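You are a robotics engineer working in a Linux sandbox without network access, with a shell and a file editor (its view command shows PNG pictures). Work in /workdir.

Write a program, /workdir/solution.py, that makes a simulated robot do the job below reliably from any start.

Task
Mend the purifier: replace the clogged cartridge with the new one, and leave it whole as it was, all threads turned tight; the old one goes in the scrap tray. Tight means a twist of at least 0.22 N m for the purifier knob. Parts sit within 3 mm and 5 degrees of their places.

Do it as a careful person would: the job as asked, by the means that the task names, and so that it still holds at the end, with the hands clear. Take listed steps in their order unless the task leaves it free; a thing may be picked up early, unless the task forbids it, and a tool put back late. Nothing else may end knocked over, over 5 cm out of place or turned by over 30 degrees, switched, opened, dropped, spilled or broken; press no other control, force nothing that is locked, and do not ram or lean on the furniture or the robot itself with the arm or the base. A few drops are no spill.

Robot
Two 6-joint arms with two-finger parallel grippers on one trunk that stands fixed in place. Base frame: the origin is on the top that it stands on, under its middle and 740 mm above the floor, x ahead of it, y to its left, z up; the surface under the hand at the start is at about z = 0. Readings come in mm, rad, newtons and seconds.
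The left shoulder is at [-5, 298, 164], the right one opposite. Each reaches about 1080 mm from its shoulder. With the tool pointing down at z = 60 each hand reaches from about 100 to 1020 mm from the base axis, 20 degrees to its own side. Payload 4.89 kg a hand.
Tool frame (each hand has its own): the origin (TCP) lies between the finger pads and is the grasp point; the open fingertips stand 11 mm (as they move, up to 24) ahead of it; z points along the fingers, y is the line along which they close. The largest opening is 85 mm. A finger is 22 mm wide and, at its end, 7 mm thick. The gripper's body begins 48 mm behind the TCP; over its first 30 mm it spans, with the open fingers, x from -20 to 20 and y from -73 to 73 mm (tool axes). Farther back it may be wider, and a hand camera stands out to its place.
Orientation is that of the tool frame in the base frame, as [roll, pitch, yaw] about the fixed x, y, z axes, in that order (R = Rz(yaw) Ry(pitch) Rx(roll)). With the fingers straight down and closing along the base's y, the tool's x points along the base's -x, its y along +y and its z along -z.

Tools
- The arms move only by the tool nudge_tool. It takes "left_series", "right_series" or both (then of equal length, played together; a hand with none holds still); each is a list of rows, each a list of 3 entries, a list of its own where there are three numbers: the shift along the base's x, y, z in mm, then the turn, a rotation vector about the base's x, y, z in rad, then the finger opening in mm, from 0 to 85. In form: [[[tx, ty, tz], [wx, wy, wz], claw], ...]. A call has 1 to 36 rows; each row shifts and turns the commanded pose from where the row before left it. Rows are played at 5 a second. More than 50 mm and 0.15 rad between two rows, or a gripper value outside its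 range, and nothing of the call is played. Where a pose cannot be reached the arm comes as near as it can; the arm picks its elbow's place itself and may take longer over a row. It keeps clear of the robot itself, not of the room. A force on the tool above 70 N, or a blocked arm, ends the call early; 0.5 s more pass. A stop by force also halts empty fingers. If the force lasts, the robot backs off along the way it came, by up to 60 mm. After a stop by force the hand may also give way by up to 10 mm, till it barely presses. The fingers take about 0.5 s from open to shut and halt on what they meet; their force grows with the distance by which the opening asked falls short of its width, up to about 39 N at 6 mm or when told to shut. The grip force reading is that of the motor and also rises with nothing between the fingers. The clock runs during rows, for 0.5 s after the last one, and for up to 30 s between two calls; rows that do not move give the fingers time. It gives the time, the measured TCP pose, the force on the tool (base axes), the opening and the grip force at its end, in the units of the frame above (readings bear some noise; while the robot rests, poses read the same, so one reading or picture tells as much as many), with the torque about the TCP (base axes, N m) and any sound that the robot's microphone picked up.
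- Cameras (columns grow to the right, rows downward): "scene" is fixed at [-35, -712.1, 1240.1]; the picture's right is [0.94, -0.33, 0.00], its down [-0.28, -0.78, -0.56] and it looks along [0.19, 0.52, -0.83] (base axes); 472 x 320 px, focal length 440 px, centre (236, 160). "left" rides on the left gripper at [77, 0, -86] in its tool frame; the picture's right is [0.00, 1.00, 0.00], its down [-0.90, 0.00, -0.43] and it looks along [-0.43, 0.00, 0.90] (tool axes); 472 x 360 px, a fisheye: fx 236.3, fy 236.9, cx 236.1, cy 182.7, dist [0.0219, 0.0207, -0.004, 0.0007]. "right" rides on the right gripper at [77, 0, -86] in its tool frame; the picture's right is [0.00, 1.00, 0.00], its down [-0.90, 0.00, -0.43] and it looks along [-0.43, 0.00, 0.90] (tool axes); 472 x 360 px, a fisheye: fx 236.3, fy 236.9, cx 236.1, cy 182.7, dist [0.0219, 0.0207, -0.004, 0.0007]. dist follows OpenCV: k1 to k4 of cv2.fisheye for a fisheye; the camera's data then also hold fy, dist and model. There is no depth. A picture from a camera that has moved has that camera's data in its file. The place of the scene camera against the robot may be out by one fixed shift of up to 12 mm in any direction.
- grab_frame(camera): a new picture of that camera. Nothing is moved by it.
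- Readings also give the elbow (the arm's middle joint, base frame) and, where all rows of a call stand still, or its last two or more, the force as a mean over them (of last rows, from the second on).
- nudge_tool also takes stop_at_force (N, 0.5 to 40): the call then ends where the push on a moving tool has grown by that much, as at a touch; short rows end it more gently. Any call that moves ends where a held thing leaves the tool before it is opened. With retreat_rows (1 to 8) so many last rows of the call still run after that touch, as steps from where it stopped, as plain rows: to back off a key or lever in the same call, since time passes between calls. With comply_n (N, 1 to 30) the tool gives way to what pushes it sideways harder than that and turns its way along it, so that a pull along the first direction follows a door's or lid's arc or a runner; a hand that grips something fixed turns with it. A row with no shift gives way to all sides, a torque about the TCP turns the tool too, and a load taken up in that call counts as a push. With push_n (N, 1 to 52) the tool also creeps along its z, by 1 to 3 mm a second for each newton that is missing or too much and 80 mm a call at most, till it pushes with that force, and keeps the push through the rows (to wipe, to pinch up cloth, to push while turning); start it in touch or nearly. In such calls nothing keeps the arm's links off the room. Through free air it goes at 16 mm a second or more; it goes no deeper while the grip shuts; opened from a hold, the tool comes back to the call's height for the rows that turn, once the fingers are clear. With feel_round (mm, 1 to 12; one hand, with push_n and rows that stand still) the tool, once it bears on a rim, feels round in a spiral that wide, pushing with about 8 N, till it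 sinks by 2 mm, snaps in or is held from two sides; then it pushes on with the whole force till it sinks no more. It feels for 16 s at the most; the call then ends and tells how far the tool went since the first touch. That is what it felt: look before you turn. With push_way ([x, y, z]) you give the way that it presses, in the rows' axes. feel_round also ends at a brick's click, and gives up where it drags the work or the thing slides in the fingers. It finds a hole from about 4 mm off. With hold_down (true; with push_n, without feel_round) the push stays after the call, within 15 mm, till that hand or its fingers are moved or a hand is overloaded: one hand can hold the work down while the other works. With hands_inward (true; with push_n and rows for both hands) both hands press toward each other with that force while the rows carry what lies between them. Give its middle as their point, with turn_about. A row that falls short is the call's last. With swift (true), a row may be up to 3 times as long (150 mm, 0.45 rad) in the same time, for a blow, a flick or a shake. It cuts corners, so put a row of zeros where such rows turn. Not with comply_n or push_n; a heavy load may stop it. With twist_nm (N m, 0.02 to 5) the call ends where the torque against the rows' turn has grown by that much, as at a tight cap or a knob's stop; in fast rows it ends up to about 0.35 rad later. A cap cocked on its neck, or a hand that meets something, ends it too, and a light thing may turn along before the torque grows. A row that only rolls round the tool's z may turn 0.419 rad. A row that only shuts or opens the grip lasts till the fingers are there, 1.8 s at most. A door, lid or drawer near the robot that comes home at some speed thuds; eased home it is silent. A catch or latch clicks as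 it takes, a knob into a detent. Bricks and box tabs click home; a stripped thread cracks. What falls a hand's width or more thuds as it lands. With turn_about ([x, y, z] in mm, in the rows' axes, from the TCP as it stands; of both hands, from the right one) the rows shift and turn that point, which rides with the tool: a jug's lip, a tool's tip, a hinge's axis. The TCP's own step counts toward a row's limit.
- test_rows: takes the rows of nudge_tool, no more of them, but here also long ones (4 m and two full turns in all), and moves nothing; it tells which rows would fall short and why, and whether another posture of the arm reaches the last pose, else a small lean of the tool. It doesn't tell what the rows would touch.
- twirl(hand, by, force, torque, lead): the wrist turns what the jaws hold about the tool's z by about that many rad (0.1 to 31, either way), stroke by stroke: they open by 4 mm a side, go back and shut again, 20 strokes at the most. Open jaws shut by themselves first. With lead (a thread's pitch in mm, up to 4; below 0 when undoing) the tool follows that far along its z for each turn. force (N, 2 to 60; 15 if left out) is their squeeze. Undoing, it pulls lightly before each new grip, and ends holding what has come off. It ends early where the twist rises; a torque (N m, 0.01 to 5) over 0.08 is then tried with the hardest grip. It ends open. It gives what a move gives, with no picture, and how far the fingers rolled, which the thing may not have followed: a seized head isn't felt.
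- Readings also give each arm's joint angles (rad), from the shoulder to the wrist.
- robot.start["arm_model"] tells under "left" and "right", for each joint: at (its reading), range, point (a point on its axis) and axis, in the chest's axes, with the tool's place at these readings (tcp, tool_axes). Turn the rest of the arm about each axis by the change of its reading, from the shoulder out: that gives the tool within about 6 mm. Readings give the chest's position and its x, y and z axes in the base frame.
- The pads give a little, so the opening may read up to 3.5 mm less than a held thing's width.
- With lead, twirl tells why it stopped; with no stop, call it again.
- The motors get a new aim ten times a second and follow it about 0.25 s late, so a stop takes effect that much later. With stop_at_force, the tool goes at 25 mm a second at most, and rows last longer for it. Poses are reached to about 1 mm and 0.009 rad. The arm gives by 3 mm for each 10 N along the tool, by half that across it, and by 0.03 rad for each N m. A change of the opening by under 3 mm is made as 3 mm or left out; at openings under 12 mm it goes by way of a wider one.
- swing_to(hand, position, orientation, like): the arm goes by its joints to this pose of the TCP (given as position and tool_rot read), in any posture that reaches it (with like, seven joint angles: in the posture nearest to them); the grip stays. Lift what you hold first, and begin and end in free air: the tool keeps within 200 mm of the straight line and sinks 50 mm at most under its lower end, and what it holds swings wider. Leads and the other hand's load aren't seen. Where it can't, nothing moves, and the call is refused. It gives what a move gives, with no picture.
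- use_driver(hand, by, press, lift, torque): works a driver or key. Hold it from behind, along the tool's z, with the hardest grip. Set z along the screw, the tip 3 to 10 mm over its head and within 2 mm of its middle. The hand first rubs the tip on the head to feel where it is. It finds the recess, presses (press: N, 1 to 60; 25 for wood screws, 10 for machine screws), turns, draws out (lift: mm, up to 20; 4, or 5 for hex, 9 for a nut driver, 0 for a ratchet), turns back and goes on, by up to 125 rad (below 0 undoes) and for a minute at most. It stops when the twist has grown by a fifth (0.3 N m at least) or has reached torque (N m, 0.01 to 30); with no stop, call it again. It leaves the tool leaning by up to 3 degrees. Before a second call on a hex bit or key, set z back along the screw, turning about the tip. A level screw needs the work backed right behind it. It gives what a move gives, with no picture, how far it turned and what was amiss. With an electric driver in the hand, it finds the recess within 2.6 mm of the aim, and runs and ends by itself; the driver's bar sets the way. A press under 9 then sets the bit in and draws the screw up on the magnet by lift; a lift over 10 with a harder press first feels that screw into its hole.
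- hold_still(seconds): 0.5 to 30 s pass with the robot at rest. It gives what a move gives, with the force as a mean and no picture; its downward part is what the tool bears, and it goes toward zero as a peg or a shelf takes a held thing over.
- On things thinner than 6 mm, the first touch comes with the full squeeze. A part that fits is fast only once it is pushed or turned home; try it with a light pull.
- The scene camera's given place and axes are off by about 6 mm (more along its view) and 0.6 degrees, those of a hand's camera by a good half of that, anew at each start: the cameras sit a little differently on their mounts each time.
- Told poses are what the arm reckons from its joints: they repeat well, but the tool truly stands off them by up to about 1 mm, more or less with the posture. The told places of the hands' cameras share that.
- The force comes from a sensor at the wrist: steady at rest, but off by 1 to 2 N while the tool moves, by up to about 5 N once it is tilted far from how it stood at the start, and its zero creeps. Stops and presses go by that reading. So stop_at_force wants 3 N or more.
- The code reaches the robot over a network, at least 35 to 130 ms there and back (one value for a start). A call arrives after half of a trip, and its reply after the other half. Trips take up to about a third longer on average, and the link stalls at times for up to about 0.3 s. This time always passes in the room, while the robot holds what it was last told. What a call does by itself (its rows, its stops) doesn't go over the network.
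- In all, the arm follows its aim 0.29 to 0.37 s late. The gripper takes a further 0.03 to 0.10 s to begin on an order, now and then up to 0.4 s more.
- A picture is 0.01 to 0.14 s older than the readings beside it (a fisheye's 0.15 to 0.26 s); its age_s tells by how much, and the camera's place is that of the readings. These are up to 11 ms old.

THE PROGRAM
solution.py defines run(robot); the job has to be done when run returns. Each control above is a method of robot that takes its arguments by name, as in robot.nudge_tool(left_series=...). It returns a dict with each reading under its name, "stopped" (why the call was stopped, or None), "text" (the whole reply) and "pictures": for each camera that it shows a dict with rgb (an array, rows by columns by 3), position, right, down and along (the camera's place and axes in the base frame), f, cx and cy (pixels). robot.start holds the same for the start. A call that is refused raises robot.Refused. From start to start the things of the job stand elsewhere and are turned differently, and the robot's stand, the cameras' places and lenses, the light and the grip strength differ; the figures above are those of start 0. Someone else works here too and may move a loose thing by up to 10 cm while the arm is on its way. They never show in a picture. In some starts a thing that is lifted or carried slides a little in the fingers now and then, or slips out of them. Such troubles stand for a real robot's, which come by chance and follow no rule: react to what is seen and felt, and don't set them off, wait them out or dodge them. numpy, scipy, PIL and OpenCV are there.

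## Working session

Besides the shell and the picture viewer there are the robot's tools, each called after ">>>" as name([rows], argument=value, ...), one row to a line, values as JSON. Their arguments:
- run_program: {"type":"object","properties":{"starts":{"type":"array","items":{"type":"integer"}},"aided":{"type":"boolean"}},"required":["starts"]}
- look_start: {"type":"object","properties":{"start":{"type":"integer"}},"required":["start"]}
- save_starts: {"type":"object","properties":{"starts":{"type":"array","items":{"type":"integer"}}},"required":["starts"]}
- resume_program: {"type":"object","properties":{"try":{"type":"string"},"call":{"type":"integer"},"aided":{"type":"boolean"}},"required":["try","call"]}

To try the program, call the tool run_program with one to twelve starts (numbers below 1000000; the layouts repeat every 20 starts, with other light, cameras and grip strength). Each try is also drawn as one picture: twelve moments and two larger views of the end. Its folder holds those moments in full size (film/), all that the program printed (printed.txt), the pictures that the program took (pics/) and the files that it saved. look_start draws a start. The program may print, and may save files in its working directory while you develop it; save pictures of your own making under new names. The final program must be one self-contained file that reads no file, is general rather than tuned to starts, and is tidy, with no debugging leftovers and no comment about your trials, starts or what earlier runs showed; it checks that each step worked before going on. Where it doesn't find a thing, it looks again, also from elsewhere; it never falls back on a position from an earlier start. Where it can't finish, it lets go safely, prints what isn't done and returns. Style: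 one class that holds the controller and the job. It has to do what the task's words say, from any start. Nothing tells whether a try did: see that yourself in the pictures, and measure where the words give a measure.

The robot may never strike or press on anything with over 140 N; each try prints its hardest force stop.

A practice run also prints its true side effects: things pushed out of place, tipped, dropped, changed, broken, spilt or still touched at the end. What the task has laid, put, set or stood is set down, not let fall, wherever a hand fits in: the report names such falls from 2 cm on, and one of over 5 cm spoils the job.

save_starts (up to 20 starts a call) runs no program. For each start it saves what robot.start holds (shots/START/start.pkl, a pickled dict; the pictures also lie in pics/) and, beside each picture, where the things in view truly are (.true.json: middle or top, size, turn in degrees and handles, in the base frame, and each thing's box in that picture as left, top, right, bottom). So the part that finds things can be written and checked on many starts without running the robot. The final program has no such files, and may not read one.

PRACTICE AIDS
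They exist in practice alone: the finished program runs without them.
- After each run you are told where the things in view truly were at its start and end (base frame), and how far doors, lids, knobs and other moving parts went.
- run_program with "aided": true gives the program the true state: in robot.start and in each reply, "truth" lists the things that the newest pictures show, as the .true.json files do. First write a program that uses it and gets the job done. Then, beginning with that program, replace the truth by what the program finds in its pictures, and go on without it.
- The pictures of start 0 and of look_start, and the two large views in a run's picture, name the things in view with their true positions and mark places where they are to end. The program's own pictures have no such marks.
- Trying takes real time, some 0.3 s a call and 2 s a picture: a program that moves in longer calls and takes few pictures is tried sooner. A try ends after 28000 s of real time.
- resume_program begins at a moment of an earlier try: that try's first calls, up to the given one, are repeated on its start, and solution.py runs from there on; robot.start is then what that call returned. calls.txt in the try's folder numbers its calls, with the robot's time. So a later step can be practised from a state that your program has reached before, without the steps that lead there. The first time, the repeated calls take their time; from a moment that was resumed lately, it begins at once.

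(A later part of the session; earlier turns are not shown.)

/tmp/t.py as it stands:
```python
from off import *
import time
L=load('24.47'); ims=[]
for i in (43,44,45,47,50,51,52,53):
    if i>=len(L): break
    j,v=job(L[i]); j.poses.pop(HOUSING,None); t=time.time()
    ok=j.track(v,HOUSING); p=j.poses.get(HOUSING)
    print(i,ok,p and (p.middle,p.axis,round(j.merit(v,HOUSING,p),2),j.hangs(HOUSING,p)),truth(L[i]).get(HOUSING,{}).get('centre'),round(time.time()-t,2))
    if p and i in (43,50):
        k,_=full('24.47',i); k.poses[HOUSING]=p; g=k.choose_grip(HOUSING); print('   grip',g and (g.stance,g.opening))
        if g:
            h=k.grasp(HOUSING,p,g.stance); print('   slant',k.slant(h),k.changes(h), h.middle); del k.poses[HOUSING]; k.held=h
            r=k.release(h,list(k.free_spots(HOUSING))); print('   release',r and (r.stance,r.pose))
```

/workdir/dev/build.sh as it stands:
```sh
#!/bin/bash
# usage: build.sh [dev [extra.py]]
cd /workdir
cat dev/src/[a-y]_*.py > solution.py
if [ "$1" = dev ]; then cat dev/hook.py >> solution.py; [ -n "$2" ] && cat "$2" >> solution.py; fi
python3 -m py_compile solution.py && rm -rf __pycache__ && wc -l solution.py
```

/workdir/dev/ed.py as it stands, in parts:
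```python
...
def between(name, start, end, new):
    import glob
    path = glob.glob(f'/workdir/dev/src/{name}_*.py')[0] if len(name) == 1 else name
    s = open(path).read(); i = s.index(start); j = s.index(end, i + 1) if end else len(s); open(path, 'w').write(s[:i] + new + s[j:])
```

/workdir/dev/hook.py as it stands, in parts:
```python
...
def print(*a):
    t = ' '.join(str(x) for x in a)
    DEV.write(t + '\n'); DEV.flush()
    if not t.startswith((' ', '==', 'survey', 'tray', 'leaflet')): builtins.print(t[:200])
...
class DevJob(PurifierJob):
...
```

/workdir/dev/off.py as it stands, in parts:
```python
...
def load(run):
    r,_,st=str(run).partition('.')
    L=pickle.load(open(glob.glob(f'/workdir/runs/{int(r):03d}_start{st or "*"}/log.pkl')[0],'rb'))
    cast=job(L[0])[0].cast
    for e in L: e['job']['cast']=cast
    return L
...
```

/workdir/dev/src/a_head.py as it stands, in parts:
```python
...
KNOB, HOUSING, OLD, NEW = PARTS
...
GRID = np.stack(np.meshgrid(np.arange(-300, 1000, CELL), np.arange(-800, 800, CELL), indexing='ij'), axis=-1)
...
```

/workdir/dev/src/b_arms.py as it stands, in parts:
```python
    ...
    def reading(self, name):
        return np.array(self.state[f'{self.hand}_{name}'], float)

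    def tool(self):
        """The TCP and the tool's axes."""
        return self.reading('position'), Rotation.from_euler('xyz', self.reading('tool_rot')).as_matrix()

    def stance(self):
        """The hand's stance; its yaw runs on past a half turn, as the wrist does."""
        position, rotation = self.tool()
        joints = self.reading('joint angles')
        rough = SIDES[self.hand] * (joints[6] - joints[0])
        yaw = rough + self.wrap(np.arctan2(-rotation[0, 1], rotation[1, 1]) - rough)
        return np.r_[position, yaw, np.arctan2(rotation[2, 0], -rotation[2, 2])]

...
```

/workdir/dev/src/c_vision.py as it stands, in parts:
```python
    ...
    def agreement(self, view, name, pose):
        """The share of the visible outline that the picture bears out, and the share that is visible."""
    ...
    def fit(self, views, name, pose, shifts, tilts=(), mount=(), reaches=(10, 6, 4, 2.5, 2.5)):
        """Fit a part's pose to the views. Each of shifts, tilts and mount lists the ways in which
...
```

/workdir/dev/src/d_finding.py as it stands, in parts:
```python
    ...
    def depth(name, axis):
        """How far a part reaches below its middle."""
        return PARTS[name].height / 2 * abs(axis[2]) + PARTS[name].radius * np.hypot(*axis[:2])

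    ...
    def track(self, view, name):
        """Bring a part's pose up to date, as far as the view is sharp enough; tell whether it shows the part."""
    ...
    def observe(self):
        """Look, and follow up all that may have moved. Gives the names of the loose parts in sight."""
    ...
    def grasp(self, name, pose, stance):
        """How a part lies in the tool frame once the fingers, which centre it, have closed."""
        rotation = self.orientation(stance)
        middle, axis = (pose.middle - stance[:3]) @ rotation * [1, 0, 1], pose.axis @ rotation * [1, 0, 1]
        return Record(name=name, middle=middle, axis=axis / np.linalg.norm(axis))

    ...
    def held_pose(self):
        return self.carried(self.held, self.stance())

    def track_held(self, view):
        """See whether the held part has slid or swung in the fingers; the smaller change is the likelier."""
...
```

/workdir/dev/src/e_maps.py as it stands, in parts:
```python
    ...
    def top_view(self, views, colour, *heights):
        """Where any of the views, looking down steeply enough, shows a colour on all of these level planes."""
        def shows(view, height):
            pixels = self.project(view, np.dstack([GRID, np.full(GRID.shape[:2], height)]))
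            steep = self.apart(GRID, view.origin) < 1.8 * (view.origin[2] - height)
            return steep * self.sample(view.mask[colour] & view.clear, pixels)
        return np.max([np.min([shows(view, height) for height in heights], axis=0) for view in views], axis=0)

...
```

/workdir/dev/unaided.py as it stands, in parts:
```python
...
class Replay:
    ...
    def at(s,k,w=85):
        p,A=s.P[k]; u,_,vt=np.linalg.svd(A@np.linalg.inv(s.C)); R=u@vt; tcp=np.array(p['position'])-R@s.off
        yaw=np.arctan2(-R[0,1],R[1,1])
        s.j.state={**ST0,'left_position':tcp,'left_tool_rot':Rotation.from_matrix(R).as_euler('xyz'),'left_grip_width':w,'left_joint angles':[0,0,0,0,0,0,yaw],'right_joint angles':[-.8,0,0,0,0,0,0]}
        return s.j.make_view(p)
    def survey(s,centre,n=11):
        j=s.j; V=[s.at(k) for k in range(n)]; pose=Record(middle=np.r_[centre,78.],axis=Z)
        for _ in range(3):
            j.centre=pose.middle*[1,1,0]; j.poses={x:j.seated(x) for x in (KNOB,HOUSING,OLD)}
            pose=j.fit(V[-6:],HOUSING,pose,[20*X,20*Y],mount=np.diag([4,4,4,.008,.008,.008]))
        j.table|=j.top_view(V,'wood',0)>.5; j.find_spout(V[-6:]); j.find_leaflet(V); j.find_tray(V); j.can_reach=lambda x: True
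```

```bash
cd /workdir && cat dev/src/g_job* dev/src/y_run*; cat dev/hook.py dev/x_drop.py
```

```text
    # ------------------------------------------------------------------ the purifier

    def twirl(self, by, **options):
        self.state = self.robot.twirl(hand=self.hand, by=by, force=35, lead=float(np.sign(by) * LEAD), **options)
        self.claw = float(self.reading('grip_width'))
        return self.state['stopped'] or ''

    def unscrew(self):
        for _ in range(6):
            if 'come off' in self.twirl(-31):
                return
        raise RuntimeError('the knob does not come off')

    def over_rod(self, swing=0):
        """Carry the held part to just over the rod and line it up; gives the stance that would seat it."""
        name, yaw = self.held.name, self.heading(self.centre) + swing
        hover = self.centre + (ROD_TOP + PARTS[name].height / 2 + 12) * Z
        self.travel(self.stance_for(self.held, hover + 16 * Z, yaw))
        for _ in range(3):
            self.settle(self.stance_for(self.held, hover, yaw))
            self.observe()
            if self.apart(self.stance_for(self.held, hover, yaw), self.stance()) < 0.8:
                break
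        return self.stance_for(self.held, self.seated(name).middle, yaw)

    def insert(self):
        """Slide the held cartridge or housing down the rod and press it home."""
        name, home = self.held.name, self.over_rod()
        for _ in range(4):
            depths = (-22, 8) if self.stance()[2] > home[2] + 25 else (8,)
            self.follow([home - depth * RISE for depth in depths], 5, touch=5)
            if self.stance()[2] < home[2] + 5:
                break
            self.pause(3, push_n=10, feel_round=5)
            self.pause(5, push_n=10, comply_n=2)
            home[:2] = self.stance()[:2]
        else:
            self.lift_off_rod()
            raise RuntimeError(f'the {name} does not go onto its seat')
        self.pause(4, push_n=12)
        self.let_go(self.seated(name))
        self.check_seated(name)

    def check_seated(self, name):
        pose = self.poses[name]
        if not self.on_rod(pose) or abs(pose.middle[2] - PARTS[name].seat) > 5:
            raise RuntimeError(f'the {name} does not sit in its place')

    def catches_thread(self, feel):
        """Set the held knob on the rod and turn it; tell whether it then withstands a light pull."""
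        if not self.follow([self.over_rod(2.2)], 1, touch=3):
            raise RuntimeError('the knob did not meet the rod')
        if feel:
            self.pause(3, push_n=5, feel_round=4)
        self.pause(5, push_n=5, comply_n=2)
        self.play([(STILL, -0.25 * Z)] * 16, push_n=5, twist_nm=0.2)
        resting = self.stance()
        if caught := self.follow([resting + 10 * RISE], 2, touch=8):
            self.follow([resting + RISE], 2)
        return caught

    def start_thread(self):
        if not (self.catches_thread(feel=False) or self.catches_thread(feel=True)):
            self.park()
            raise RuntimeError('the knob did not catch its thread')
        self.poses[KNOB], self.held = self.seated(KNOB), None

    def tighten(self):
        """Turn the knob until it takes the full twist once more without going any further."""
        for _ in range(8):
            if 'twist' in self.twirl(31, torque=TWIST) and abs(self.state['fingers rolled']) < 0.3:
                break
        else:
            raise RuntimeError('the knob does not come tight')
        self.follow([self.stance() + 65 * RISE], 20)
        self.observe()
        self.check_seated(KNOB)

    # ------------------------------------------------------------------ the steps of the job

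    def survey(self):
        self.fold_away('right')
        views = self.find_purifier()
        self.table |= self.top_view(views, 'wood', 0) > 0.5
        self.find_spout(views[-6:])
        self.find_leaflet(views)
        self.find_tray(views)
        if cartridge := self.detect(views[-6:], NEW):
            self.poses[NEW] = cartridge
        self.locate_tray()
        self.locate(NEW)
        return True

    def locate_tray(self):
        for stance in self.lookouts(self.centre):
            if self.tray:
                return
            self.travel(stance)
            self.observe()
        raise LookupError('the scrap tray is nowhere to be seen')

    def set_aside(self, name):
        """Tell whether a part rests on the table, clear of purifier and tray; if not, bring it there."""
        place = self.centre if self.held else self.locate(name).middle
        if self.apart(place, self.centre) > FOOT.radius + PARTS[name].radius and not self.in_tray(place):
            return True
        self.take(name)
        self.park()
        return False

    def scrap(self):
        self.locate_tray()
        self.take(OLD)
        release = self.release(self.held, self.tray_spots())
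        if not release:
            self.park()
            return False
        self.set_down(release)
        return self.in_tray(self.poses[OLD].middle, 15)

    def take_upright(self, name):
        """Take a part, and tell whether it is held from above. If not, it is put down nearer to upright."""
        self.take(name)
        if not self.changes(self.held):
            return True
        self.park()
        return False

    def put_in(self, name):
        if upright := self.take_upright(name):
            self.insert()
        return upright

    def screw_on(self):
        if upright := self.take_upright(KNOB):
            self.start_thread()
            self.tighten()
        return upright

    def look_over(self):
        """Rise clear of the work, and see that the clogged cartridge is still in the tray."""
        if not self.held:
            self.travel(np.r_[self.centre[:2], 340, self.heading(self.centre) + 1.6, 0])
            self.observe()
            self.locate_tray()
            if self.in_tray(self.locate(OLD).middle):
                return True
        self.scrap()
        return False

    def clear_hand(self):
        """After a setback, rise from whatever the hand was at, turning a little if the arm is in its own way."""
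        if not self.held:
            self.grip(max(self.reading('grip_width'), self.claw, 60))
        risen = self.stance() + (15 if self.held else 70 if self.stance()[2] < 280 else 0) * RISE
        turned = (risen + [0, 0, 0, swing, 0] for swing in (0, 0.2, -0.2, 0.4, -0.4))
        self.follow([next((stance for stance in turned if not self.shortfalls([stance])), risen)], 15)

    def attempt(self, step, *arguments):
        """Repeat a step until it tells that it is done."""
        troubled = False
        for _ in range(12):
            try:
                if troubled:
                    troubled = False
                    self.clear_hand()
                if step(*arguments):
                    return
            except (RuntimeError, self.robot.Refused) as setback:
                print(f'Setback: {setback}.')
                troubled = True
        raise LookupError('twelve tries came to nothing')

    def leave_safely(self):
        """Put down what is in the hand and rise clear, as far as that can be done."""
        for _ in range(3):
            with suppress(RuntimeError, LookupError, self.robot.Refused):
                if self.held:
                    self.park()
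                self.clear_hand()
                return

    def run(self):
        steps = [('find the things', self.survey),
                 ('take the knob off', self.set_aside, KNOB),
                 ('take the housing off', self.set_aside, HOUSING),
                 ('put the clogged cartridge in the tray', self.scrap),
                 ('fit the new cartridge', self.put_in, NEW),
                 ('put the housing back', self.put_in, HOUSING),
                 ('screw the knob tight', self.screw_on),
                 ('look the work over', self.look_over)]
        try:
            while steps:
                self.attempt(*steps[0][1:])
                steps.pop(0)
            print('The purifier is mended.')
        except LookupError as reason:
            self.leave_safely()
            print(f'Stopped: {reason}. Not done: {", ".join(step[0] for step in steps)}.')


def run(robot):
    PurifierJob(robot).run()


# ---------------------------------------------------------------------- development logging
import pickle, time, copy, traceback
np.set_printoptions(precision=1, suppress=True, linewidth=200)
import builtins
DEV = open('dev.txt', 'w')
def print(*a):
    t = ' '.join(str(x) for x in a)
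    DEV.write(t + '\n'); DEV.flush()
    if not t.startswith((' ', '==', 'survey', 'tray', 'leaflet')): builtins.print(t[:200])
NAMES = {'purifier knob': KNOB, 'purifier housing': HOUSING, 'clogged cartridge': OLD, 'new cartridge': NEW}


class Spy:
    def __init__(s, robot):
        s.r = robot; s.start = robot.start; s.Refused = robot.Refused; s.n = 0; s.truth = None; s.job = None; s.hook = None

    def __getattr__(s, name):
        f = getattr(s.r, name)

        def g(**k):
            if s.hook: k = s.hook(name, k) or k
            rep = f(**k); s.n += 1
            if name == 'grab_frame':
                s.truth = rep.get('truth'); s.pic = rep['pictures'][k['camera']]
            elif name != 'test_rows':
                h = s.job.hand
                opts = {a: b for a, b in k.items() if 'series' not in a and a != 'hand'}
                if opts or rep['stopped']:
                    print('   #%d t%.0f' % (s.n, rep['time']), name, opts, np.array(rep[h + '_position']), 'F', rep[h + '_contact_force'], 'T', rep[h + '_ft_torque'][2], 'w', rep[h + '_grip_width'], rep.get('fingers rolled', ''), '|', (rep['stopped'] or '').split(';')[0].replace('the force on the tool changed by as much as was asked','touch'))
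                for line in rep['text'].split('\n'):
                    if 'sound' in line or 'heard' in line or 'short' in line: print('   #%d' % s.n, line)
            return rep
        return g


def true_pose(truth, name):
    for t in truth or []:
        if NAMES.get(t['name']) == name: return t


class DevJob(PurifierJob):
    def __init__(s, robot):
        spy = Spy(robot); spy.job = s; s.log = []
        super().__init__(spy)

    def look(s):
        v = super().look()
        s.log.append(dict(n=s.robot.n, pic=s.robot.pic, truth=s.robot.truth, state={k: x for k, x in s.state.items() if k not in ('pictures', 'text', 'arm_model', 'truth')},
                          job=copy.deepcopy({k: getattr(s, k) for k in ('hand', 'bases', 'mount', 'centre', 'spout', 'tray', 'leaflet', 'held', 'poses')})))
        s.view = v
        return v

    def report(s, view, name, pose, tag):
        t = true_pose(s.robot.truth, name)
        a = s.agreement(view, name, pose)
        txt = '%s %s %s ax %s agr %.2f/%.2f fill %.2f' % (tag, name, pose.middle, np.round(pose.axis * 100).astype(int), a[0], a[1], s.filled(view, name, pose))
        if t: txt += ' | err %s tilt %s' % (pose.middle - t['centre'], t['tilt'])
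        if t and tag.startswith('HELD'): txt += ' true in hand %s' % ((t['centre'] - s.tool()[0]) @ s.tool()[1])
        if PARTS[name].holed and not s.on_rod(pose) and not tag.startswith('HELD'):
            c = s.hole_contrast(view, name, pose)
            if c is not None: txt += ' hole %.2f' % c
        print('     ' + txt)

    def observe(s):
        before = dict(s.poses); tray = s.tray
        seen = super().observe(); view = s.view
        print('   #%d look %d t%.0f at' % (s.robot.n, len(s.log) - 1, s.state['time']), s.stance(), 'w', s.reading('grip_width'))
        if s.tray is not tray: print('     TRAY', s.tray and (s.tray.place, round(float(s.tray.score), 2)), [t.get('top', t.get('centre')) for t in s.robot.truth or [] if 'tray' in t['name']])
        if s.held:
            s.report(view, s.held.name, s.held_pose(), 'HELD %s' % s.held.middle)
        for n in PARTS:
            t = true_pose(s.robot.truth, n)
            if n in seen:
                p = s.poses[n]
                moved = n not in before or np.linalg.norm(before[n].middle - p.middle) > 5 or before[n].axis @ p.axis < 0.95
                if moved or s.apart(p.middle, s.stance()) < 40 or (t and np.linalg.norm(p.middle - t['centre']) > 5): s.report(view, n, p, 'NEWPOSE' if moved else 'seen')
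            elif t and not (s.held and s.held.name == n) and (n not in s.poses or np.linalg.norm(s.poses[n].middle - t['centre']) > 8):
                print('     MISSED', n, t['centre'], t['tilt'])
        return seen

    def survey(s):
        super().survey()
        print('survey: centre', s.centre, 'mount', s.mount * [1, 1, 1, 1e3, 1e3, 1e3], 'spout', np.degrees(s.spout), 'new', s.poses[NEW].middle)
        for n in ('tray', 'leaflet'):
            r = getattr(s, n)
            print(n, r and (r.place, round(float(np.degrees(np.arctan2(r.axes[1, 0], r.axes[0, 0]))))))
        return True

    def choose_grip(s, name):
        n = s.robot.n; t = time.process_time()
        r = super().choose_grip(name)
        print('   grip', name, r and (np.round(r.stance[:3]).tolist(), np.round(r.stance[3:], 2).tolist(), r.opening), 'tests', s.robot.n - n, 'cpu %.1f' % (time.process_time() - t))
        return r

    def shove(s, name, stance, push):
        print('SHOVE', name, stance, push[:2])
        return super().shove(name, stance, push)

    def set_down(s, release):
        print('   release', s.held.name, np.round(release.stance[:3]), np.round(release.stance[3:], 2).tolist(), 'axis', release.pose.axis)
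        return super().set_down(release)

    def follow(s, *a, **k):
        try:
            return super().follow(*a, **k)
        except RuntimeError as e:
            if 'did not get' in str(e): print('   TEXT', s.state['text'].replace('\n', ' | ')[:900], 'goal', a[0][-1])
            raise

    def attempt(s, step, *a):
        print('== STEP', step.__name__, *a, 't', s.state['time'])
        return super().attempt(step, *a)


SETUP = None


def run(robot):
    job = DevJob(robot)
    t = time.process_time()
    if SETUP: SETUP(job)
    try:
        job.run()
    finally:
        print('cpu', round(time.process_time() - t, 1), 'time', job.state['time'], 'calls', job.robot.n)
        pickle.dump(job.log, open('log.pkl', 'wb'))


def SETUP(job):
    """drop each part once at a random row of a carry"""
    seed = int(abs(job.robot.start['pictures']['left']['position'][0]) * 1000 + abs(job.robot.start['pictures']['scene']['position'][1]) * 10) + SEED
    rng = np.random.default_rng(seed)
    left = {n: rng.integers(1, 45) for n in PARTS if rng.random() < RATE}
    print('   planned drops', left)

    def hook(name, k):
        if name != 'nudge_tool' or not job.held or job.held.name not in left or len(k) > 1: return
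        rows = k['left_series']
        for i, r in enumerate(rows[:30]):
            if np.linalg.norm(r[0]) > 3:
                left[job.held.name] -= 1
                if left[job.held.name] <= 0:
                    del left[job.held.name]
                    w = min(job.reading('grip_width') + 10, 85)
                    print('FORCED DROP', job.held.name, 'at', job.tool()[0] + np.sum([r[0] for r in rows[:i + 1]], axis=0))
                    z = [[0, 0, 0], [0, 0, 0]]
                    return {'left_series': rows[:i] + [r[:2] + [w] for r in rows[i:i + 2]] + [z + [w], z + [w], z + [0.0], z + [0.0]]}
    job.robot.hook = hook


SEED, RATE = 1, 0.6
```

```bash
cd /workdir && ls runs | tail -15; ls runs/028_start102; cat runs/028_start102/printed.txt; sed -n 150,260p runs/028_start102/calls.txt | cut -c1-220
```

```text
027_start77
027_start78
027_start79
028_start100
028_start101
028_start102
028_start103
028_start104
028_start105
028_start106
028_start107
028_start108
028_start109
028_start110
028_start111
calls.txt
film
film.png
pics
printed.txt
solution.py
Setback: the new cartridge slipped from the fingers.
Setback: the new cartridge does not sit in its place.
Setback: the new cartridge is not where it seemed to be.
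Setback: the arm did not get where it was sent (it fell short).
Setback: the arm did not get where it was sent (it fell short).
Setback: the new cartridge is not where it seemed to be.
Setback: the arm did not get where it was sent (stopped in row 17 (left hand): the force on the tool passed its limit at 70 N (the readings are from after the stop); the commanded pose is now the measured one).
Setback: the arm did not get where it was sent (stopped in row 4 (left hand): the force on the tool passed its limit at 70 N (the readings are from after the stop); the commanded pose is now the measured one).
Setback: the arm did not get where it was sent (it fell short).
Setback: the arm did not get where it was sent (it fell short).
Setback: the arm did not get where it was sent (stopped in row 6 (left hand): the force on the tool passed its limit at 70 N (the readings are from after the stop); the commanded pose is now the measured one).
Setback: the arm did not get where it was sent (stopped in row 4 (left hand): the force on the tool passed its limit at 70 N (the readings are from after the stop); the commanded pose is now the measured one).
Stopped: twelve tries came to nothing. Not done: fit the new cartridge, put the housing back, screw the knob tight, look the work over.
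150 403.9 s nudge_tool
151 404.8 s nudge_tool
152 404.9 s grab_frame
153 406.3 s nudge_tool
154 407.2 s nudge_tool
155 407.3 s grab_frame
156 411.0 s nudge_tool
157 417.5 s nudge_tool
158 419.2 s nudge_tool
159 420.4 s nudge_tool
160 438.5 s nudge_tool
161 440.2 s nudge_tool
162 442.7 s nudge_tool
163 444.2 s nudge_tool
164 445.7 s nudge_tool
165 447.2 s nudge_tool
166 448.1 s nudge_tool
167 448.2 s grab_frame
168 449.9 s nudge_tool
169 450.0 s test_rows
170 451.7 s nudge_tool
171 451.8 s test_rows
172 453.3 s nudge_tool
173 457.6 s nudge_tool
174 458.5 s nudge_tool
175 458.5 s grab_frame
176 464.7 s nudge_tool
177 465.7 s nudge_tool
178 469.6 s nudge_tool
179 471.1 s nudge_tool
180 471.2 s test_rows
181 472.9 s nudge_tool
182 477.3 s nudge_tool
183 478.3 s nudge_tool
184 478.4 s grab_frame
185 478.8 s test_rows
186 480.1 s nudge_tool
187 483.3 s nudge_tool
188 484.2 s nudge_tool
189 484.3 s grab_frame
190 487.6 s nudge_tool
191 488.5 s nudge_tool
192 488.6 s grab_frame
193 489.1 s test_rows
194 490.6 s nudge_tool
195 494.6 s nudge_tool
196 495.6 s nudge_tool
197 495.6 s grab_frame
198 497.6 s nudge_tool
199 500.8 s nudge_tool
200 504.7 s nudge_tool
201 506.2 s nudge_tool
202 506.3 s test_rows
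203 508.0 s nudge_tool
204 512.5 s nudge_tool
205 513.4 s nudge_tool
206 513.4 s grab_frame
207 513.9 s test_rows
208 515.4 s nudge_tool
209 519.9 s nudge_tool
210 520.8 s nudge_tool
211 520.8 s grab_frame
212 527.0 s nudge_tool
213 528.0 s nudge_tool
214 531.9 s nudge_tool
215 533.4 s nudge_tool
216 533.5 s test_rows
217 535.2 s nudge_tool
218 539.5 s nudge_tool
219 540.4 s nudge_tool
220 540.4 s grab_frame
221 540.9 s test_rows
222 542.4 s nudge_tool
223 546.5 s nudge_tool
224 547.4 s nudge_tool
225 547.4 s grab_frame
226 548.8 s nudge_tool
227 548.9 s test_rows
228 550.6 s nudge_tool
229 550.7 s test_rows
230 552.1 s nudge_tool
231 553.7 s nudge_tool
232 554.6 s nudge_tool
233 554.7 s grab_frame
234 556.6 s nudge_tool
235 559.6 s nudge_tool
236 563.5 s nudge_tool
237 565.0 s nudge_tool
238 565.2 s test_rows
239 567.0 s nudge_tool
240 571.5 s nudge_tool
241 572.4 s nudge_tool
242 572.5 s grab_frame
243 572.9 s test_rows
244 574.4 s nudge_tool
245 578.5 s nudge_tool
246 579.4 s nudge_tool
247 579.4 s grab_frame
248 585.6 s nudge_tool
249 586.6 s nudge_tool
250 588.1 s nudge_tool
251 589.6 s nudge_tool
252 591.3 s nudge_tool
253 591.4 s test_rows
254 593.1 s nudge_tool
255 593.2 s test_rows
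256 594.7 s nudge_tool
257 601.7 s nudge_tool
258 602.6 s nudge_tool
259 602.6 s grab_frame
260 608.8 s nudge_tool
```

```bash
cd /workdir && cat dev/evalheld.py dev/unaided.py dev/t.py dev/plansim.py dev/off.py dev/ed.py
```

```text
from off import *
from multiprocessing import Pool
import time
def one(r):
    out=[]
    for i,e in enumerate(load(r)):
        h=e['job']['held']
        if not h or h.name not in truth(e): continue
        j,v=job(e); t=truth(e)[h.name]; t0=time.process_time(); j.track_held(v); p=j.held_pose()
        out.append((r,i,h.name,np.linalg.norm(p.middle-t['centre']),abs(np.degrees(np.arccos(abs(p.axis[2])))-min(t['tilt'],180-t['tilt'])),time.process_time()-t0,t['tilt']))
    return out
if __name__=='__main__':
    R=sum(Pool(2).map(one,runs(*eval(sys.argv[1])),1),[])
    for n in PARTS:
        x=np.array([r[3:6] for r in R if r[2]==n]); print(n,len(x),'pos',np.percentile(x[:,0],[50,90,99,100]),'tilt',np.percentile(x[:,1],[50,90,99,100]),'s',x[:,2].mean().round(2))
    print([(r[0],r[1],r[2][:4],round(r[3]),round(r[4]),r[6]) for r in R if r[3]>6 or r[4]>7])
"""rebuild a job from the pictures of a clean run"""
from off import *
import json
def pics(d):
    out=[]
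    for f in sorted(glob.glob(f'/workdir/runs/{d}/pics/*_left.png'))[1:]:
        p=json.load(open(f[:-3]+'json')); p['rgb']=np.array(Image.open(f).convert('RGB'))
        A=np.column_stack([p['right'],p['down'],p['along']]); out.append((p,A))
    # the first look is taken with the tool straight down: that gives the mount as told
    return out
class Replay:
    def __init__(s,d):
        s.P=pics(d); s.j=j=PurifierJob(Record(start=ST0))
        st=json.load(open(f'/workdir/runs/{d}/pics/000_left.json')); A=np.column_stack([st['right'],st['down'],st['along']])
        R0=np.diag([1.,-1,-1])@np.diag([-1.,-1,1]); s.C=R0.T@A
        s.off=np.array([77,0,-86.])
    def at(s,k,w=85):
        p,A=s.P[k]; u,_,vt=np.linalg.svd(A@np.linalg.inv(s.C)); R=u@vt; tcp=np.array(p['position'])-R@s.off
        yaw=np.arctan2(-R[0,1],R[1,1])
        s.j.state={**ST0,'left_position':tcp,'left_tool_rot':Rotation.from_matrix(R).as_euler('xyz'),'left_grip_width':w,'left_joint angles':[0,0,0,0,0,0,yaw],'right_joint angles':[-.8,0,0,0,0,0,0]}
        return s.j.make_view(p)
    def survey(s,centre,n=11):
        j=s.j; V=[s.at(k) for k in range(n)]; pose=Record(middle=np.r_[centre,78.],axis=Z)
        for _ in range(3):
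            j.centre=pose.middle*[1,1,0]; j.poses={x:j.seated(x) for x in (KNOB,HOUSING,OLD)}
            pose=j.fit(V[-6:],HOUSING,pose,[20*X,20*Y],mount=np.diag([4,4,4,.008,.008,.008]))
        j.table|=j.top_view(V,'wood',0)>.5; j.find_spout(V[-6:]); j.find_leaflet(V); j.find_tray(V); j.can_reach=lambda x: True
from unaided import *
r=Replay('028_start102'); r.survey([235,-80]); j=r.j
print(j.centre,j.mount,np.degrees(j.spout)); j.poses={}
v=r.at(31,69); j.track(v,NEW); print(j.poses); j.held=j.grasp(NEW,j.poses.pop(NEW),j.stance()); ims=[]
for k in (32,33,34,34):
    v=r.at(k,41); j.track_held(v); p=j.held_pose(); print(k,j.stance(),j.held.middle,j.held.axis,j.agreement(v,NEW,p))
    ims.append(draw(j,v,[(NEW,p)],4,(180,140,290,310),str(k)))
sheet(ims[:3],3)
j.held=None; j.poses={}
for k in (25,29): 
    v=r.at(k)
    for n in (KNOB,HOUSING,OLD): j.track(v,n)
for k in range(35,59):
    v=r.at(k,62); ok=j.track(v,NEW); p=j.poses.get(NEW); print(k,ok,p and (p.middle,p.axis,round(j.merit(v,NEW,p) or 0,2)))
    if k in(36,37,40,41) and p:
        g=j.choose_grip(NEW); s=j.choose_shove(NEW); print('    grip',g and (g.stance,g.opening),'shove',s and (s.stance,s.push))
"""play the regrasp planning offline from random fallen poses"""
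import sys; sys.path.insert(0,'/workdir/dev')
from off import *
import time
from multiprocessing import Pool
def one(r):
    rng=np.random.default_rng(1); L=load(r)
    i=[i for i,e in enumerate(L) if e['job']['held'] and e['job']['held'].name==HOUSING and e['job']['spout'] is not None]
    if not i: return []
    j,v=full(r,i[0]); j.held=None; base=copy.deepcopy(j.poses); out=[]
    for name,kind in [(KNOB,'down'),(KNOB,'lying'),(HOUSING,'lying'),(HOUSING,'down'),(OLD,'lying'),(NEW,'lying')]*int(sys.argv[2]):
        j.poses=copy.deepcopy(base); part=PARTS[name]
        if name==KNOB: j.poses={HOUSING:j.seated(HOUSING),NEW:j.seated(NEW)}
        elif name!=HOUSING: j.poses[HOUSING]=Record(middle=np.r_[next(j.free_spots(HOUSING)),54],axis=Z); j.poses.pop(OLD)
        j.poses.pop(name,None); room=j.room(j.terrain(0)==0)
        while True:
            p=j.centre[:2]+rng.normal(0,130,2); axis=-Z if kind=='down' else j.level(rng.uniform(0,7))
            m=np.r_[p,j.depth(name,axis)]
            pts=m+np.linspace(-1,1,5)[:,None]*axis*max(part.height/2-part.radius,0)
            if p[0]>20 and j.lookup(room,pts).min()>part.radius+2 and j.is_open(m): break
        j.poses[name]=first=Record(middle=m,axis=axis); res='loop'; t=time.process_time(); worst=0
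        for n in range(7):
            plan=j.choose_grip(name)
            if not plan:
                res='shove' if j.choose_shove(name) else 'nogrip'; break
            held=j.grasp(name,j.poses.pop(name),plan.stance)
            if (j.release(held,j.tray_spots()) if name==OLD else not j.changes(held)): res='ok'; break
            t1=time.process_time(); rel=j.release(held,list(j.free_spots(name))); worst=max(worst,time.process_time()-t1)
            if not rel: res='noroom'; break
            j.poses[name]=rel.pose
            if abs(rel.pose.axis[2])>.9: rel.pose.axis=Z*np.sign(rel.pose.axis[2])
        out.append((r,name,kind,res,n,first.middle,first.axis,worst))
    return out
if __name__=='__main__':
    R=sum(Pool(2).map(one,eval(sys.argv[1]),1),[])
    from collections import Counter
    for key in sorted({x[1:3] for x in R}): print(key,sorted(Counter(x[3]+str(x[4]) for x in R if x[1:3]==key).items()),'worst s %.1f'%max(x[7] for x in R if x[1:3]==key))
    for x in R:
        if x[3] not in('ok','shove'): print(*x[:7])
import sys,pickle,glob,copy,numpy as np,cv2
from PIL import Image
np.set_printoptions(precision=2,suppress=True,linewidth=200)
src=''.join(open(f).read() for f in sorted(glob.glob('/workdir/dev/src/[a-y]_*.py')))
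exec(compile(src,'src','exec'))
NAMES = {'purifier knob': KNOB, 'purifier housing': HOUSING, 'clogged cartridge': OLD, 'new cartridge': NEW}
ST0=pickle.load(open('/workdir/shots/0/start.pkl','rb'))
def load(run):
    r,_,st=str(run).partition('.')
    L=pickle.load(open(glob.glob(f'/workdir/runs/{int(r):03d}_start{st or "*"}/log.pkl')[0],'rb'))
    cast=job(L[0])[0].cast
    for e in L: e['job']['cast']=cast
    return L
def runs(*rs): return [f'{r}.'+d.split('start')[1].split('/')[0] for r in rs for d in sorted(glob.glob(f'/workdir/runs/{r:03d}_*/log.pkl'))]
def job(e):
    j=PurifierJob(Record(start=ST0)); j.state=e['state']
    for k,v in copy.deepcopy(e['job']).items(): setattr(j,k,v)
    return j, j.make_view(e['pic'])
def truth(e): return {NAMES.get(t['name'],t['name']):t for t in e['truth'] or []}
def draw(j,v,items,s=2,crop=None,text=None):
    im=np.clip(v.rgb,0,255).astype(np.uint8); im=cv2.resize(im,None,fx=s,fy=s,interpolation=cv2.INTER_CUBIC)
    for n,p in items:
        o=j.outline(v,n,p)
        for u in o.pixels[::1 if s>1 else 3]: cv2.circle(im,tuple(int(c) for c in np.round((u+.5)*s-.5)),1 if s>1 else 0,(255,0,255),-1)
    if crop: im=im[int(crop[1]*s):int(crop[3]*s),int(crop[0]*s):int(crop[2]*s)].copy()
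    if text: cv2.putText(im,text,(4,16),0,0.55,(0,255,255),2)
    return im
def sheet(ims,cols,out='/tmp/m.png'):
    H=max(i.shape[0] for i in ims);W=max(i.shape[1] for i in ims)
    M=np.zeros((H*((len(ims)+cols-1)//cols),W*cols,3),np.uint8)
    for k,i in enumerate(ims): M[k//cols*H:k//cols*H+i.shape[0],k%cols*W:k%cols*W+i.shape[1]]=i
    Image.fromarray(M).save(out)
def show(run,idx,cols=4,s=1,crop=None):
    L=load(run); ims=[]
    for i in idx:
        if i>=len(L): break
        j,v=job(L[i]); items=list(j.poses.items())+([(j.held.name,j.held_pose())] if j.held else [])
        ims.append(draw(j,v,items,s,crop,f'{run}:{i}'))
    sheet(ims,cols)
def diag(run,i,n,s=4,half=70,pose=None):
    e=load(run)[i]; j,v=job(e); t=truth(e).get(n)
    p=pose or (j.held_pose() if j.held and j.held.name==n else j.refine([v],n,Record(middle=np.array(t['centre'],float),axis=Z)))
    o=j.outline(v,n,p); off,f=j.edges(v,n,o,3)
    c=j.project(v,p.middle); x0,y0=[int(np.clip(a-half,0,m-2*half)) for a,m in zip(c,(472,360))]
    im=cv2.resize(np.clip(v.rgb,0,255).astype(np.uint8),None,fx=s,fy=s,interpolation=cv2.INTER_CUBIC)
    m=cv2.resize(v.mask[PARTS[n].colour].astype(np.uint8),None,fx=s,fy=s,interpolation=cv2.INTER_NEAREST)
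    cv2.drawContours(im,cv2.findContours(m,cv2.RETR_LIST,cv2.CHAIN_APPROX_NONE)[0],-1,(255,255,0),1)
    for u,a,b in zip(o.pixels,off,f): cv2.circle(im,tuple(int(c) for c in np.round((u+.5)*s-.5)),2,(0,255,0) if b and abs(a)<1.5 else (255,0,0),-1)
    im=im[y0*s:(y0+2*half)*s,x0*s:(x0+2*half)*s].copy()
    a=j.agreement(v,n,p); cv2.putText(im,f'{run}:{i} a{a[0]:.2f} s{a[1]:.2f} f{j.filled(v,n,p):.2f}',(4,16),0,0.55,(0,255,255),2)
    return im
if __name__=='__main__':
    show(sys.argv[1],eval(sys.argv[2]),*[eval(a) for a in sys.argv[3:]])
def full(run,i):
    """the job at look i with its table map, can_reach stubbed"""
    L=load(run); j,v=job(L[i]); j.can_reach=lambda s: True
    for e in L[:i+1]:
        k,w=job(e); j.table|=k.top_view([w],'wood',0)>.5
    return j,v
def sub(name, old, new, count=1):
    import glob
    path = glob.glob(f'/workdir/dev/src/{name}_*.py')[0] if len(name) == 1 else name
    s = open(path).read(); assert old in s, (path, old[:70]); open(path, 'w').write(s.replace(old, new, count))
def between(name, start, end, new):
    import glob
    path = glob.glob(f'/workdir/dev/src/{name}_*.py')[0] if len(name) == 1 else name
    s = open(path).read(); i = s.index(start); j = s.index(end, i + 1) if end else len(s); open(path, 'w').write(s[:i] + new + s[j:])
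```

```bash
cd /workdir/dev && python3 - <<'E'
from ed import *
between('d','    def track_held','    def lookouts','''    def track_held(self, view):
        """See whether the held part has slid or, if it is long, swung in the fingers; the less, the likelier."""
        name, known, (pivot, rotation) = self.held.name, self.held_pose(), self.tool()
        swings = (0,) if name == KNOB else (0, -0.17, 0.17, -0.35, 0.35, -0.55, 0.55)
        options = []
        for slide, swing in product((0, 4, 9, 15, 22), swings):
            if slide < 0.55 * self.depth(name, known.axis):
                turn = self.turn(swing * rotation[:, 1])
                guess = Record(middle=pivot + turn @ (known.middle - pivot - slide * Z), axis=turn @ known.axis)
                pose = self.fit([view], name, guess, [0.7 * X, 0.7 * Y, 2 * Z], [0.03 * rotation[:, 1]])
                change = np.linalg.norm(pose.middle - known.middle) + 50 * np.linalg.norm(pose.axis - known.axis)
                options.append((self.agreement(view, name, pose)[0] - 0.006 * change, pose))
        self.held = self.grasp(name, max(options, key=lambda option: option[0])[1], self.stance())

''')
E
time python3 evalheld.py '[24,26,27]'; diff <(sed -n '/def track_held/,/def lookouts/p' src_v3/d_finding.py) /dev/null
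```

```text
knob 204 pos [ 1.45  2.93  9.31 10.16] tilt [ 0.66  2.41  7.72 36.76] s 0.01
housing 147 pos [0.93 1.58 2.76 4.87] tilt [0.35 0.92 1.94 2.76] s 0.21
clogged cartridge 89 pos [1.46 3.02 3.38 3.46] tilt [0.81 1.44 4.76 4.78] s 0.25
new cartridge 100 pos [2.01 3.1  3.85 4.29] tilt [0.85 1.6  2.98 3.61] s 0.26
[('24.43', 54, 'knob', 2, 7, 172), ('24.46', 40, 'knob', 8, 37, 139), ('24.46', 41, 'knob', 6, 26, 121), ('26.43', 86, 'knob', 10, 0, 88), ('26.43', 87, 'knob', 10, 2, 4), ('26.49', 55, 'knob', 9, 3, 88), ('26.49', 56, 'knob', 9, 6, 7), ('26.66', 48, 'knob', 6, 5, 6), ('26.68', 45, 'knob', 2, 8, 1), ('26.68', 46, 'knob', 3, 8, 9)]
1,9d0
<     def track_held(self, view):
<         """See whether the held part has slid in the fingers."""
<         name, known = self.held.name, self.held_pose()
<         poses = [self.fit([view], name, Record(middle=known.middle - slide * Z, axis=known.axis),
<                           [0.7 * X, 0.7 * Y, 2 * Z], [0.03 * self.tool()[1][:, 1]])
<                  for slide in (0, 4, 9, 15, 22) if slide < 0.55 * self.depth(name, known.axis)]
<         self.held = self.grasp(name, max(poses, key=lambda pose: self.agreement(view, name, pose)[0]), self.stance())
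< 
<     def lookouts(self, first):
real	0m45.107s
user	1m26.816s
sys	0m0.773s
```

>>> save_starts(starts=[102])

```text
shots/102: start.pkl, pics/000_scene.true.json, pics/000_right.true.json, pics/000_left.true.json
```

```bash
cd /workdir/dev && cat > mkresume.py <<'E'
"""write x_resume.py: job state of 028_start102 after the failed insert"""
from unaided import *
import base64
ST=pickle.load(open('/workdir/shots/102/start.pkl','rb'))
import unaided; unaided.ST0=ST
r=Replay('028_start102'); r.survey([235,-80]); j=r.j
j.poses={}
for k in (25,29):
    v=r.at(k)
    for n in (KNOB,HOUSING,OLD): j.track(v,n)
for k in range(11,32):
    j.table|=j.top_view([r.at(k)],'wood',0)>.5
print(j.centre,j.mount,j.spout,j.tray,j.leaflet,j.poses)
S={k:getattr(j,k) for k in ('bases','wall','mount','cast','centre','spout','tray','leaflet','poses')}
S['table']=np.packbits(j.table)
start={k:ST[k] for k in ('chest position','chest axes','arm_model')}
import zlib
def plain(x):
    if isinstance(x,Record): return {'_rec':{k:plain(v) for k,v in vars(x).items()}}
    if isinstance(x,dict): return {k:plain(v) for k,v in x.items()}
    if isinstance(x,np.ndarray): return {'_arr':x.tolist(),'dt':str(x.dtype)}
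    if isinstance(x,np.generic): return x.item()
    if isinstance(x,(list,tuple)): return [plain(v) for v in x]
    return x
blob=base64.b64encode(zlib.compress(json.dumps(plain([S,start])).encode())).decode()
open('x_resume.py','w').write(f'''
import base64, zlib, json
def unplain(x):
    if isinstance(x, dict):
        if '_rec' in x: return Record(**unplain(x['_rec']))
        if '_arr' in x: return np.array(x['_arr'], x['dt'])
        return {{k: unplain(v) for k, v in x.items()}}
    return x
SAVED, START = [unplain(x) for x in json.loads(zlib.decompress(base64.b64decode("{blob}")))]
def run(robot):
    for k, v in START.items(): robot.start.setdefault(k, v)
    job = DevJob(robot)
    for k, v in SAVED.items(): setattr(job, k, v)
    job.table = np.unpackbits(job.table)[:GRID.shape[0] * GRID.shape[1]].reshape(GRID.shape[:2]).astype(bool)
    job.claw = float(job.reading('grip_width'))
    job.survey = job.scrap = lambda: True
    job.set_aside = lambda name: True
    try:
        job.observe()
        job.run()
    finally:
        pickle.dump(job.log, open('log.pkl', 'wb'))
''')
E
python3 mkresume.py && cd .. && dev/build.sh dev dev/x_resume.py
```

```text
[233.87 -79.35   0.  ] [ 4.21 -0.34 -3.02  0.    0.    0.  ] 6.178465552059927 namespace(score=np.float32(0.98797655), place=array([300., 280.]), axes=array([[ 0., -1.],
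       [ 1.,  0.]])) namespace(place=array([420., 152.]), axes=array([[1., 0.],
       [0., 1.]])) {'clogged cartridge': namespace(middle=array([300.25, 280.15,  51.5 ]), axis=array([0., 0., 1.])), 'knob': namespace(middle=array([ 130.8 , -178.38,   10.  ]), axis=array([0., 0., 1.])), 'housing': namespace(middle=array([334.01,  32.25,  54.  ]), axis=array([0., 0., 1.]))}
1474 solution.py
```

>>> resume_program(try="028_start102", call=166, aided=true)

```text
start 102: the program ran to its end; ended at 577 s after 110 calls; force stops 0; side effects: none; picture: runs/030_start102/film.png
truly, at the start (base frame, mm): new cartridge middle [337.0, -324.0, 48.0], turned -69.0 degrees; purifier housing middle [235.0, -80.0, 78.0], turned -90.0 degrees; purifier knob middle [235.0, -80.0, 142.0], turned -90.0 degrees; scrap tray top [299.0, 278.0, 4.0], turned 90.0 degrees; purifier leaflet middle [514.0, 156.0, 133.0], turned -89.0 degrees
truly, at the end (base frame, mm): new cartridge middle [293.0, -163.0, 32.0], turned -103.0 degrees; purifier housing middle [334.0, 31.0, 54.0], turned -90.0 degrees; purifier knob middle [132.0, -180.0, 10.0], turned -82.0 degrees; purifier leaflet middle [514.0, 156.0, 133.0], turned -89.0 degrees; scrap tray middle [299.0, 278.0, 15.0], turned -90.0 degrees
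Setback: the fingers met something on the way to the new cartridge.
Setback: the fingers met something on the way to the new cartridge.
Setback: the fingers met something on the way to the new cartridge.
Setback: the fingers met something on the way to the new cartridge.
Setback: the fingers met something on the way to the new cartridge.
Setback: the fingers met something on the way to the new cartridge.
Setback: the fingers met something on the way to the new cartridge.
Setback: the fingers met something on the way to the new cartridge.
Setback: the fingers met something on the way to the new cartridge.
Setback: the fingers met something on the way to the new cartridge.
Setback: the fingers met something on the way to the new cartridge.
Setback: the fingers met something on the way to the new cartridge.
Stopped: twelve tries came to nothing. Not done: fit the new cartridge, put the housing back, screw the knob tight, look the work over.
```

```bash
cd /workdir && head -60 runs/030_start102/dev.txt | cut -c1-230
```

```text
   #2 look 0 t449 at [245.9 -96.1 173.6  -1.    0.1] w 61.9
     NEWPOSE new cartridge [ 289.5 -159.5   37.7] ax [-51  81  30] agr 0.89/0.79 fill 1.00 | err [-3.5  3.5  5.7] tilt 74
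== STEP <lambda> t 449.0
== STEP <lambda> knob t 449.0
== STEP <lambda> housing t 449.0
== STEP <lambda> t 449.0
== STEP put_in new cartridge t 449.0
   grip new cartridge ([273.0, -133.0, 52.0], [-1.01, -0.8], 51.0) tests 1 cpu 0.0
   #7 look 1 t455 at [ 272.9 -133.   139.9   -1.    -0.8] w 50.8
     seen new cartridge [ 289.4 -159.1   35.1] ax [-51  81  28] agr 0.53/0.75 fill 0.58 | err [-3.6  3.9  3.1] tilt 74
   #8 t458 nudge_tool {'stop_at_force': 7} [ 272.6 -133.6   95.7] F [1.1, -0.4, -1.3] T -0.14 w 50.8  | stopped in row 12 (left hand): touch
Setback: the fingers met something on the way to the new cartridge.
   grip new cartridge ([273.0, -133.0, 49.0], [-1.01, -0.8], 51.0) tests 1 cpu 0.0
   #16 look 2 t466 at [ 272.7 -132.8  140.    -1.    -0.8] w 50.8
     seen new cartridge [ 289.3 -158.9   35. ] ax [-51  81  28] agr 0.52/0.76 fill 0.58 | err [-3.7  4.1  3. ] tilt 74
   #17 t469 nudge_tool {'stop_at_force': 7} [ 272.8 -133.4   95.7] F [-0.1, -0.3, -1.7] T -0.04 w 50.8  | stopped in row 12 (left hand): touch
Setback: the fingers met something on the way to the new cartridge.
   grip new cartridge ([273.0, -133.0, 49.0], [-1.01, -0.8], 51.0) tests 1 cpu 0.0
   #25 look 3 t476 at [ 272.2 -132.4  140.2   -1.    -0.8] w 50.8
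     seen new cartridge [ 289.5 -158.8   35. ] ax [-51  81  28] agr 0.52/0.76 fill 0.58 | err [-3.5  4.2  3. ] tilt 74
   #26 t480 nudge_tool {'stop_at_force': 7} [ 272.5 -133.2   96. ] F [-0.7, -2.2, -1.6] T 0.04 w 50.8  | stopped in row 12 (left hand): touch
Setback: the fingers met something on the way to the new cartridge.
   grip new cartridge ([273.0, -133.0, 49.0], [-1.01, -0.8], 51.0) tests 1 cpu 0.1
   #34 look 4 t487 at [ 273.2 -132.6  139.9   -1.    -0.8] w 50.8
     seen new cartridge [ 289.4 -158.8   34.9] ax [-51  81  28] agr 0.55/0.75 fill 0.58 | err [-3.6  4.2  2.9] tilt 74
   #35 t490 nudge_tool {'stop_at_force': 7} [ 272.7 -132.9   97.4] F [-0.9, -1.4, -2.4] T 0.03 w 51.1  | stopped in row 12 (left hand): touch
Setback: the fingers met something on the way to the new cartridge.
   grip new cartridge ([273.0, -133.0, 49.0], [-1.01, -0.8], 51.0) tests 1 cpu 0.0
   #43 look 5 t497 at [ 273.1 -132.1  139.7   -1.    -0.8] w 51.1
     seen new cartridge [ 289.4 -158.9   35.3] ax [-51  81  28] agr 0.56/0.75 fill 0.58 | err [-3.6  4.1  3.3] tilt 74
   #44 t500 nudge_tool {'stop_at_force': 7} [ 273.  -133.    96.1] F [-0.4, -1.4, -1.7] T 0.03 w 51.1  | stopped in row 12 (left hand): touch
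Setback: the fingers met something on the way to the new cartridge.
   grip new cartridge ([273.0, -133.0, 49.0], [-1.01, -0.8], 51.0) tests 1 cpu 0.1
   #52 look 6 t508 at [ 272.8 -132.5  139.9   -1.    -0.8] w 51.1
     seen new cartridge [ 289.5 -158.9   35.2] ax [-51  81  28] agr 0.56/0.75 fill 0.62 | err [-3.5  4.1  3.2] tilt 74
   #53 t511 nudge_tool {'stop_at_force': 7} [ 273.2 -132.8   96.3] F [0.7, 0.1, -1.0] T -0.11 w 51.1  | stopped in row 12 (left hand): touch
Setback: the fingers met something on the way to the new cartridge.
   grip new cartridge ([273.0, -133.0, 49.0], [-1.01, -0.8], 51.0) tests 1 cpu 0.1
   #61 look 7 t518 at [ 273.  -132.7  139.8   -1.    -0.8] w 51.1
     seen new cartridge [ 289.5 -158.8   35.4] ax [-51  81  28] agr 0.53/0.75 fill 0.58 | err [-3.5  4.2  3.4] tilt 74
   #62 t521 nudge_tool {'stop_at_force': 7} [ 272.5 -132.8   97. ] F [0.7, 0.6, -1.8] T -0.16 w 51.1  | stopped in row 12 (left hand): touch
Setback: the fingers met something on the way to the new cartridge.
   grip new cartridge ([273.0, -133.0, 49.0], [-1.01, -0.8], 51.0) tests 1 cpu 0.0
   #70 look 8 t528 at [ 273.5 -132.7  140.3   -1.    -0.8] w 51.1
     seen new cartridge [ 289.4 -158.8   35. ] ax [-51  81  28] agr 0.53/0.76 fill 0.58 | err [-3.6  4.2  3. ] tilt 74
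   #71 t532 nudge_tool {'stop_at_force': 7} [ 272.4 -133.5   95.1] F [0.7, -0.9, -1.3] T -0.08 w 51.1  | stopped in row 12 (left hand): touch
Setback: the fingers met something on the way to the new cartridge.
   grip new cartridge ([273.0, -133.0, 49.0], [-1.01, -0.8], 51.0) tests 1 cpu 0.1
   #79 look 9 t539 at [ 272.9 -132.5  139.7   -1.    -0.8] w 51.1
     seen new cartridge [ 289.7 -159.3   35. ] ax [-51  81  28] agr 0.52/0.75 fill 0.58 | err [-3.3  3.7  3. ] tilt 74
   #80 t542 nudge_tool {'stop_at_force': 7} [ 272.8 -133.3   97.2] F [0.0, -0.6, -2.3] T -0.07 w 51.1  | stopped in row 12 (left hand): touch
Setback: the fingers met something on the way to the new cartridge.
   grip new cartridge ([273.0, -133.0, 49.0], [-1.01, -0.8], 51.0) tests 1 cpu 0.1
   #88 look 10 t550 at [ 273.5 -132.9  140.3   -1.    -0.8] w 51.1
     seen new cartridge [ 289.3 -159.    35.1] ax [-51  81  28] agr 0.53/0.75 fill 0.58 | err [-3.7  4.   3.1] tilt 74
   #89 t552 nudge_tool {'stop_at_force': 7} [ 272.6 -133.2   96.9] F [-0.2, -0.6, -1.9] T -0.05 w 51.1  | stopped in row 12 (left hand): touch
Setback: the fingers met something on the way to the new cartridge.
   grip new cartridge ([273.0, -133.0, 49.0], [-1.01, -0.8], 51.0) tests 1 cpu 0.0
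   #97 look 11 t560 at [ 273.1 -132.5  139.8   -1.    -0.8] w 51.1
     seen new cartridge [ 289.3 -159.1   34.9] ax [-51  81  28] agr 0.55/0.75 fill 0.59 | err [-3.7  3.9  2.9] tilt 74
```

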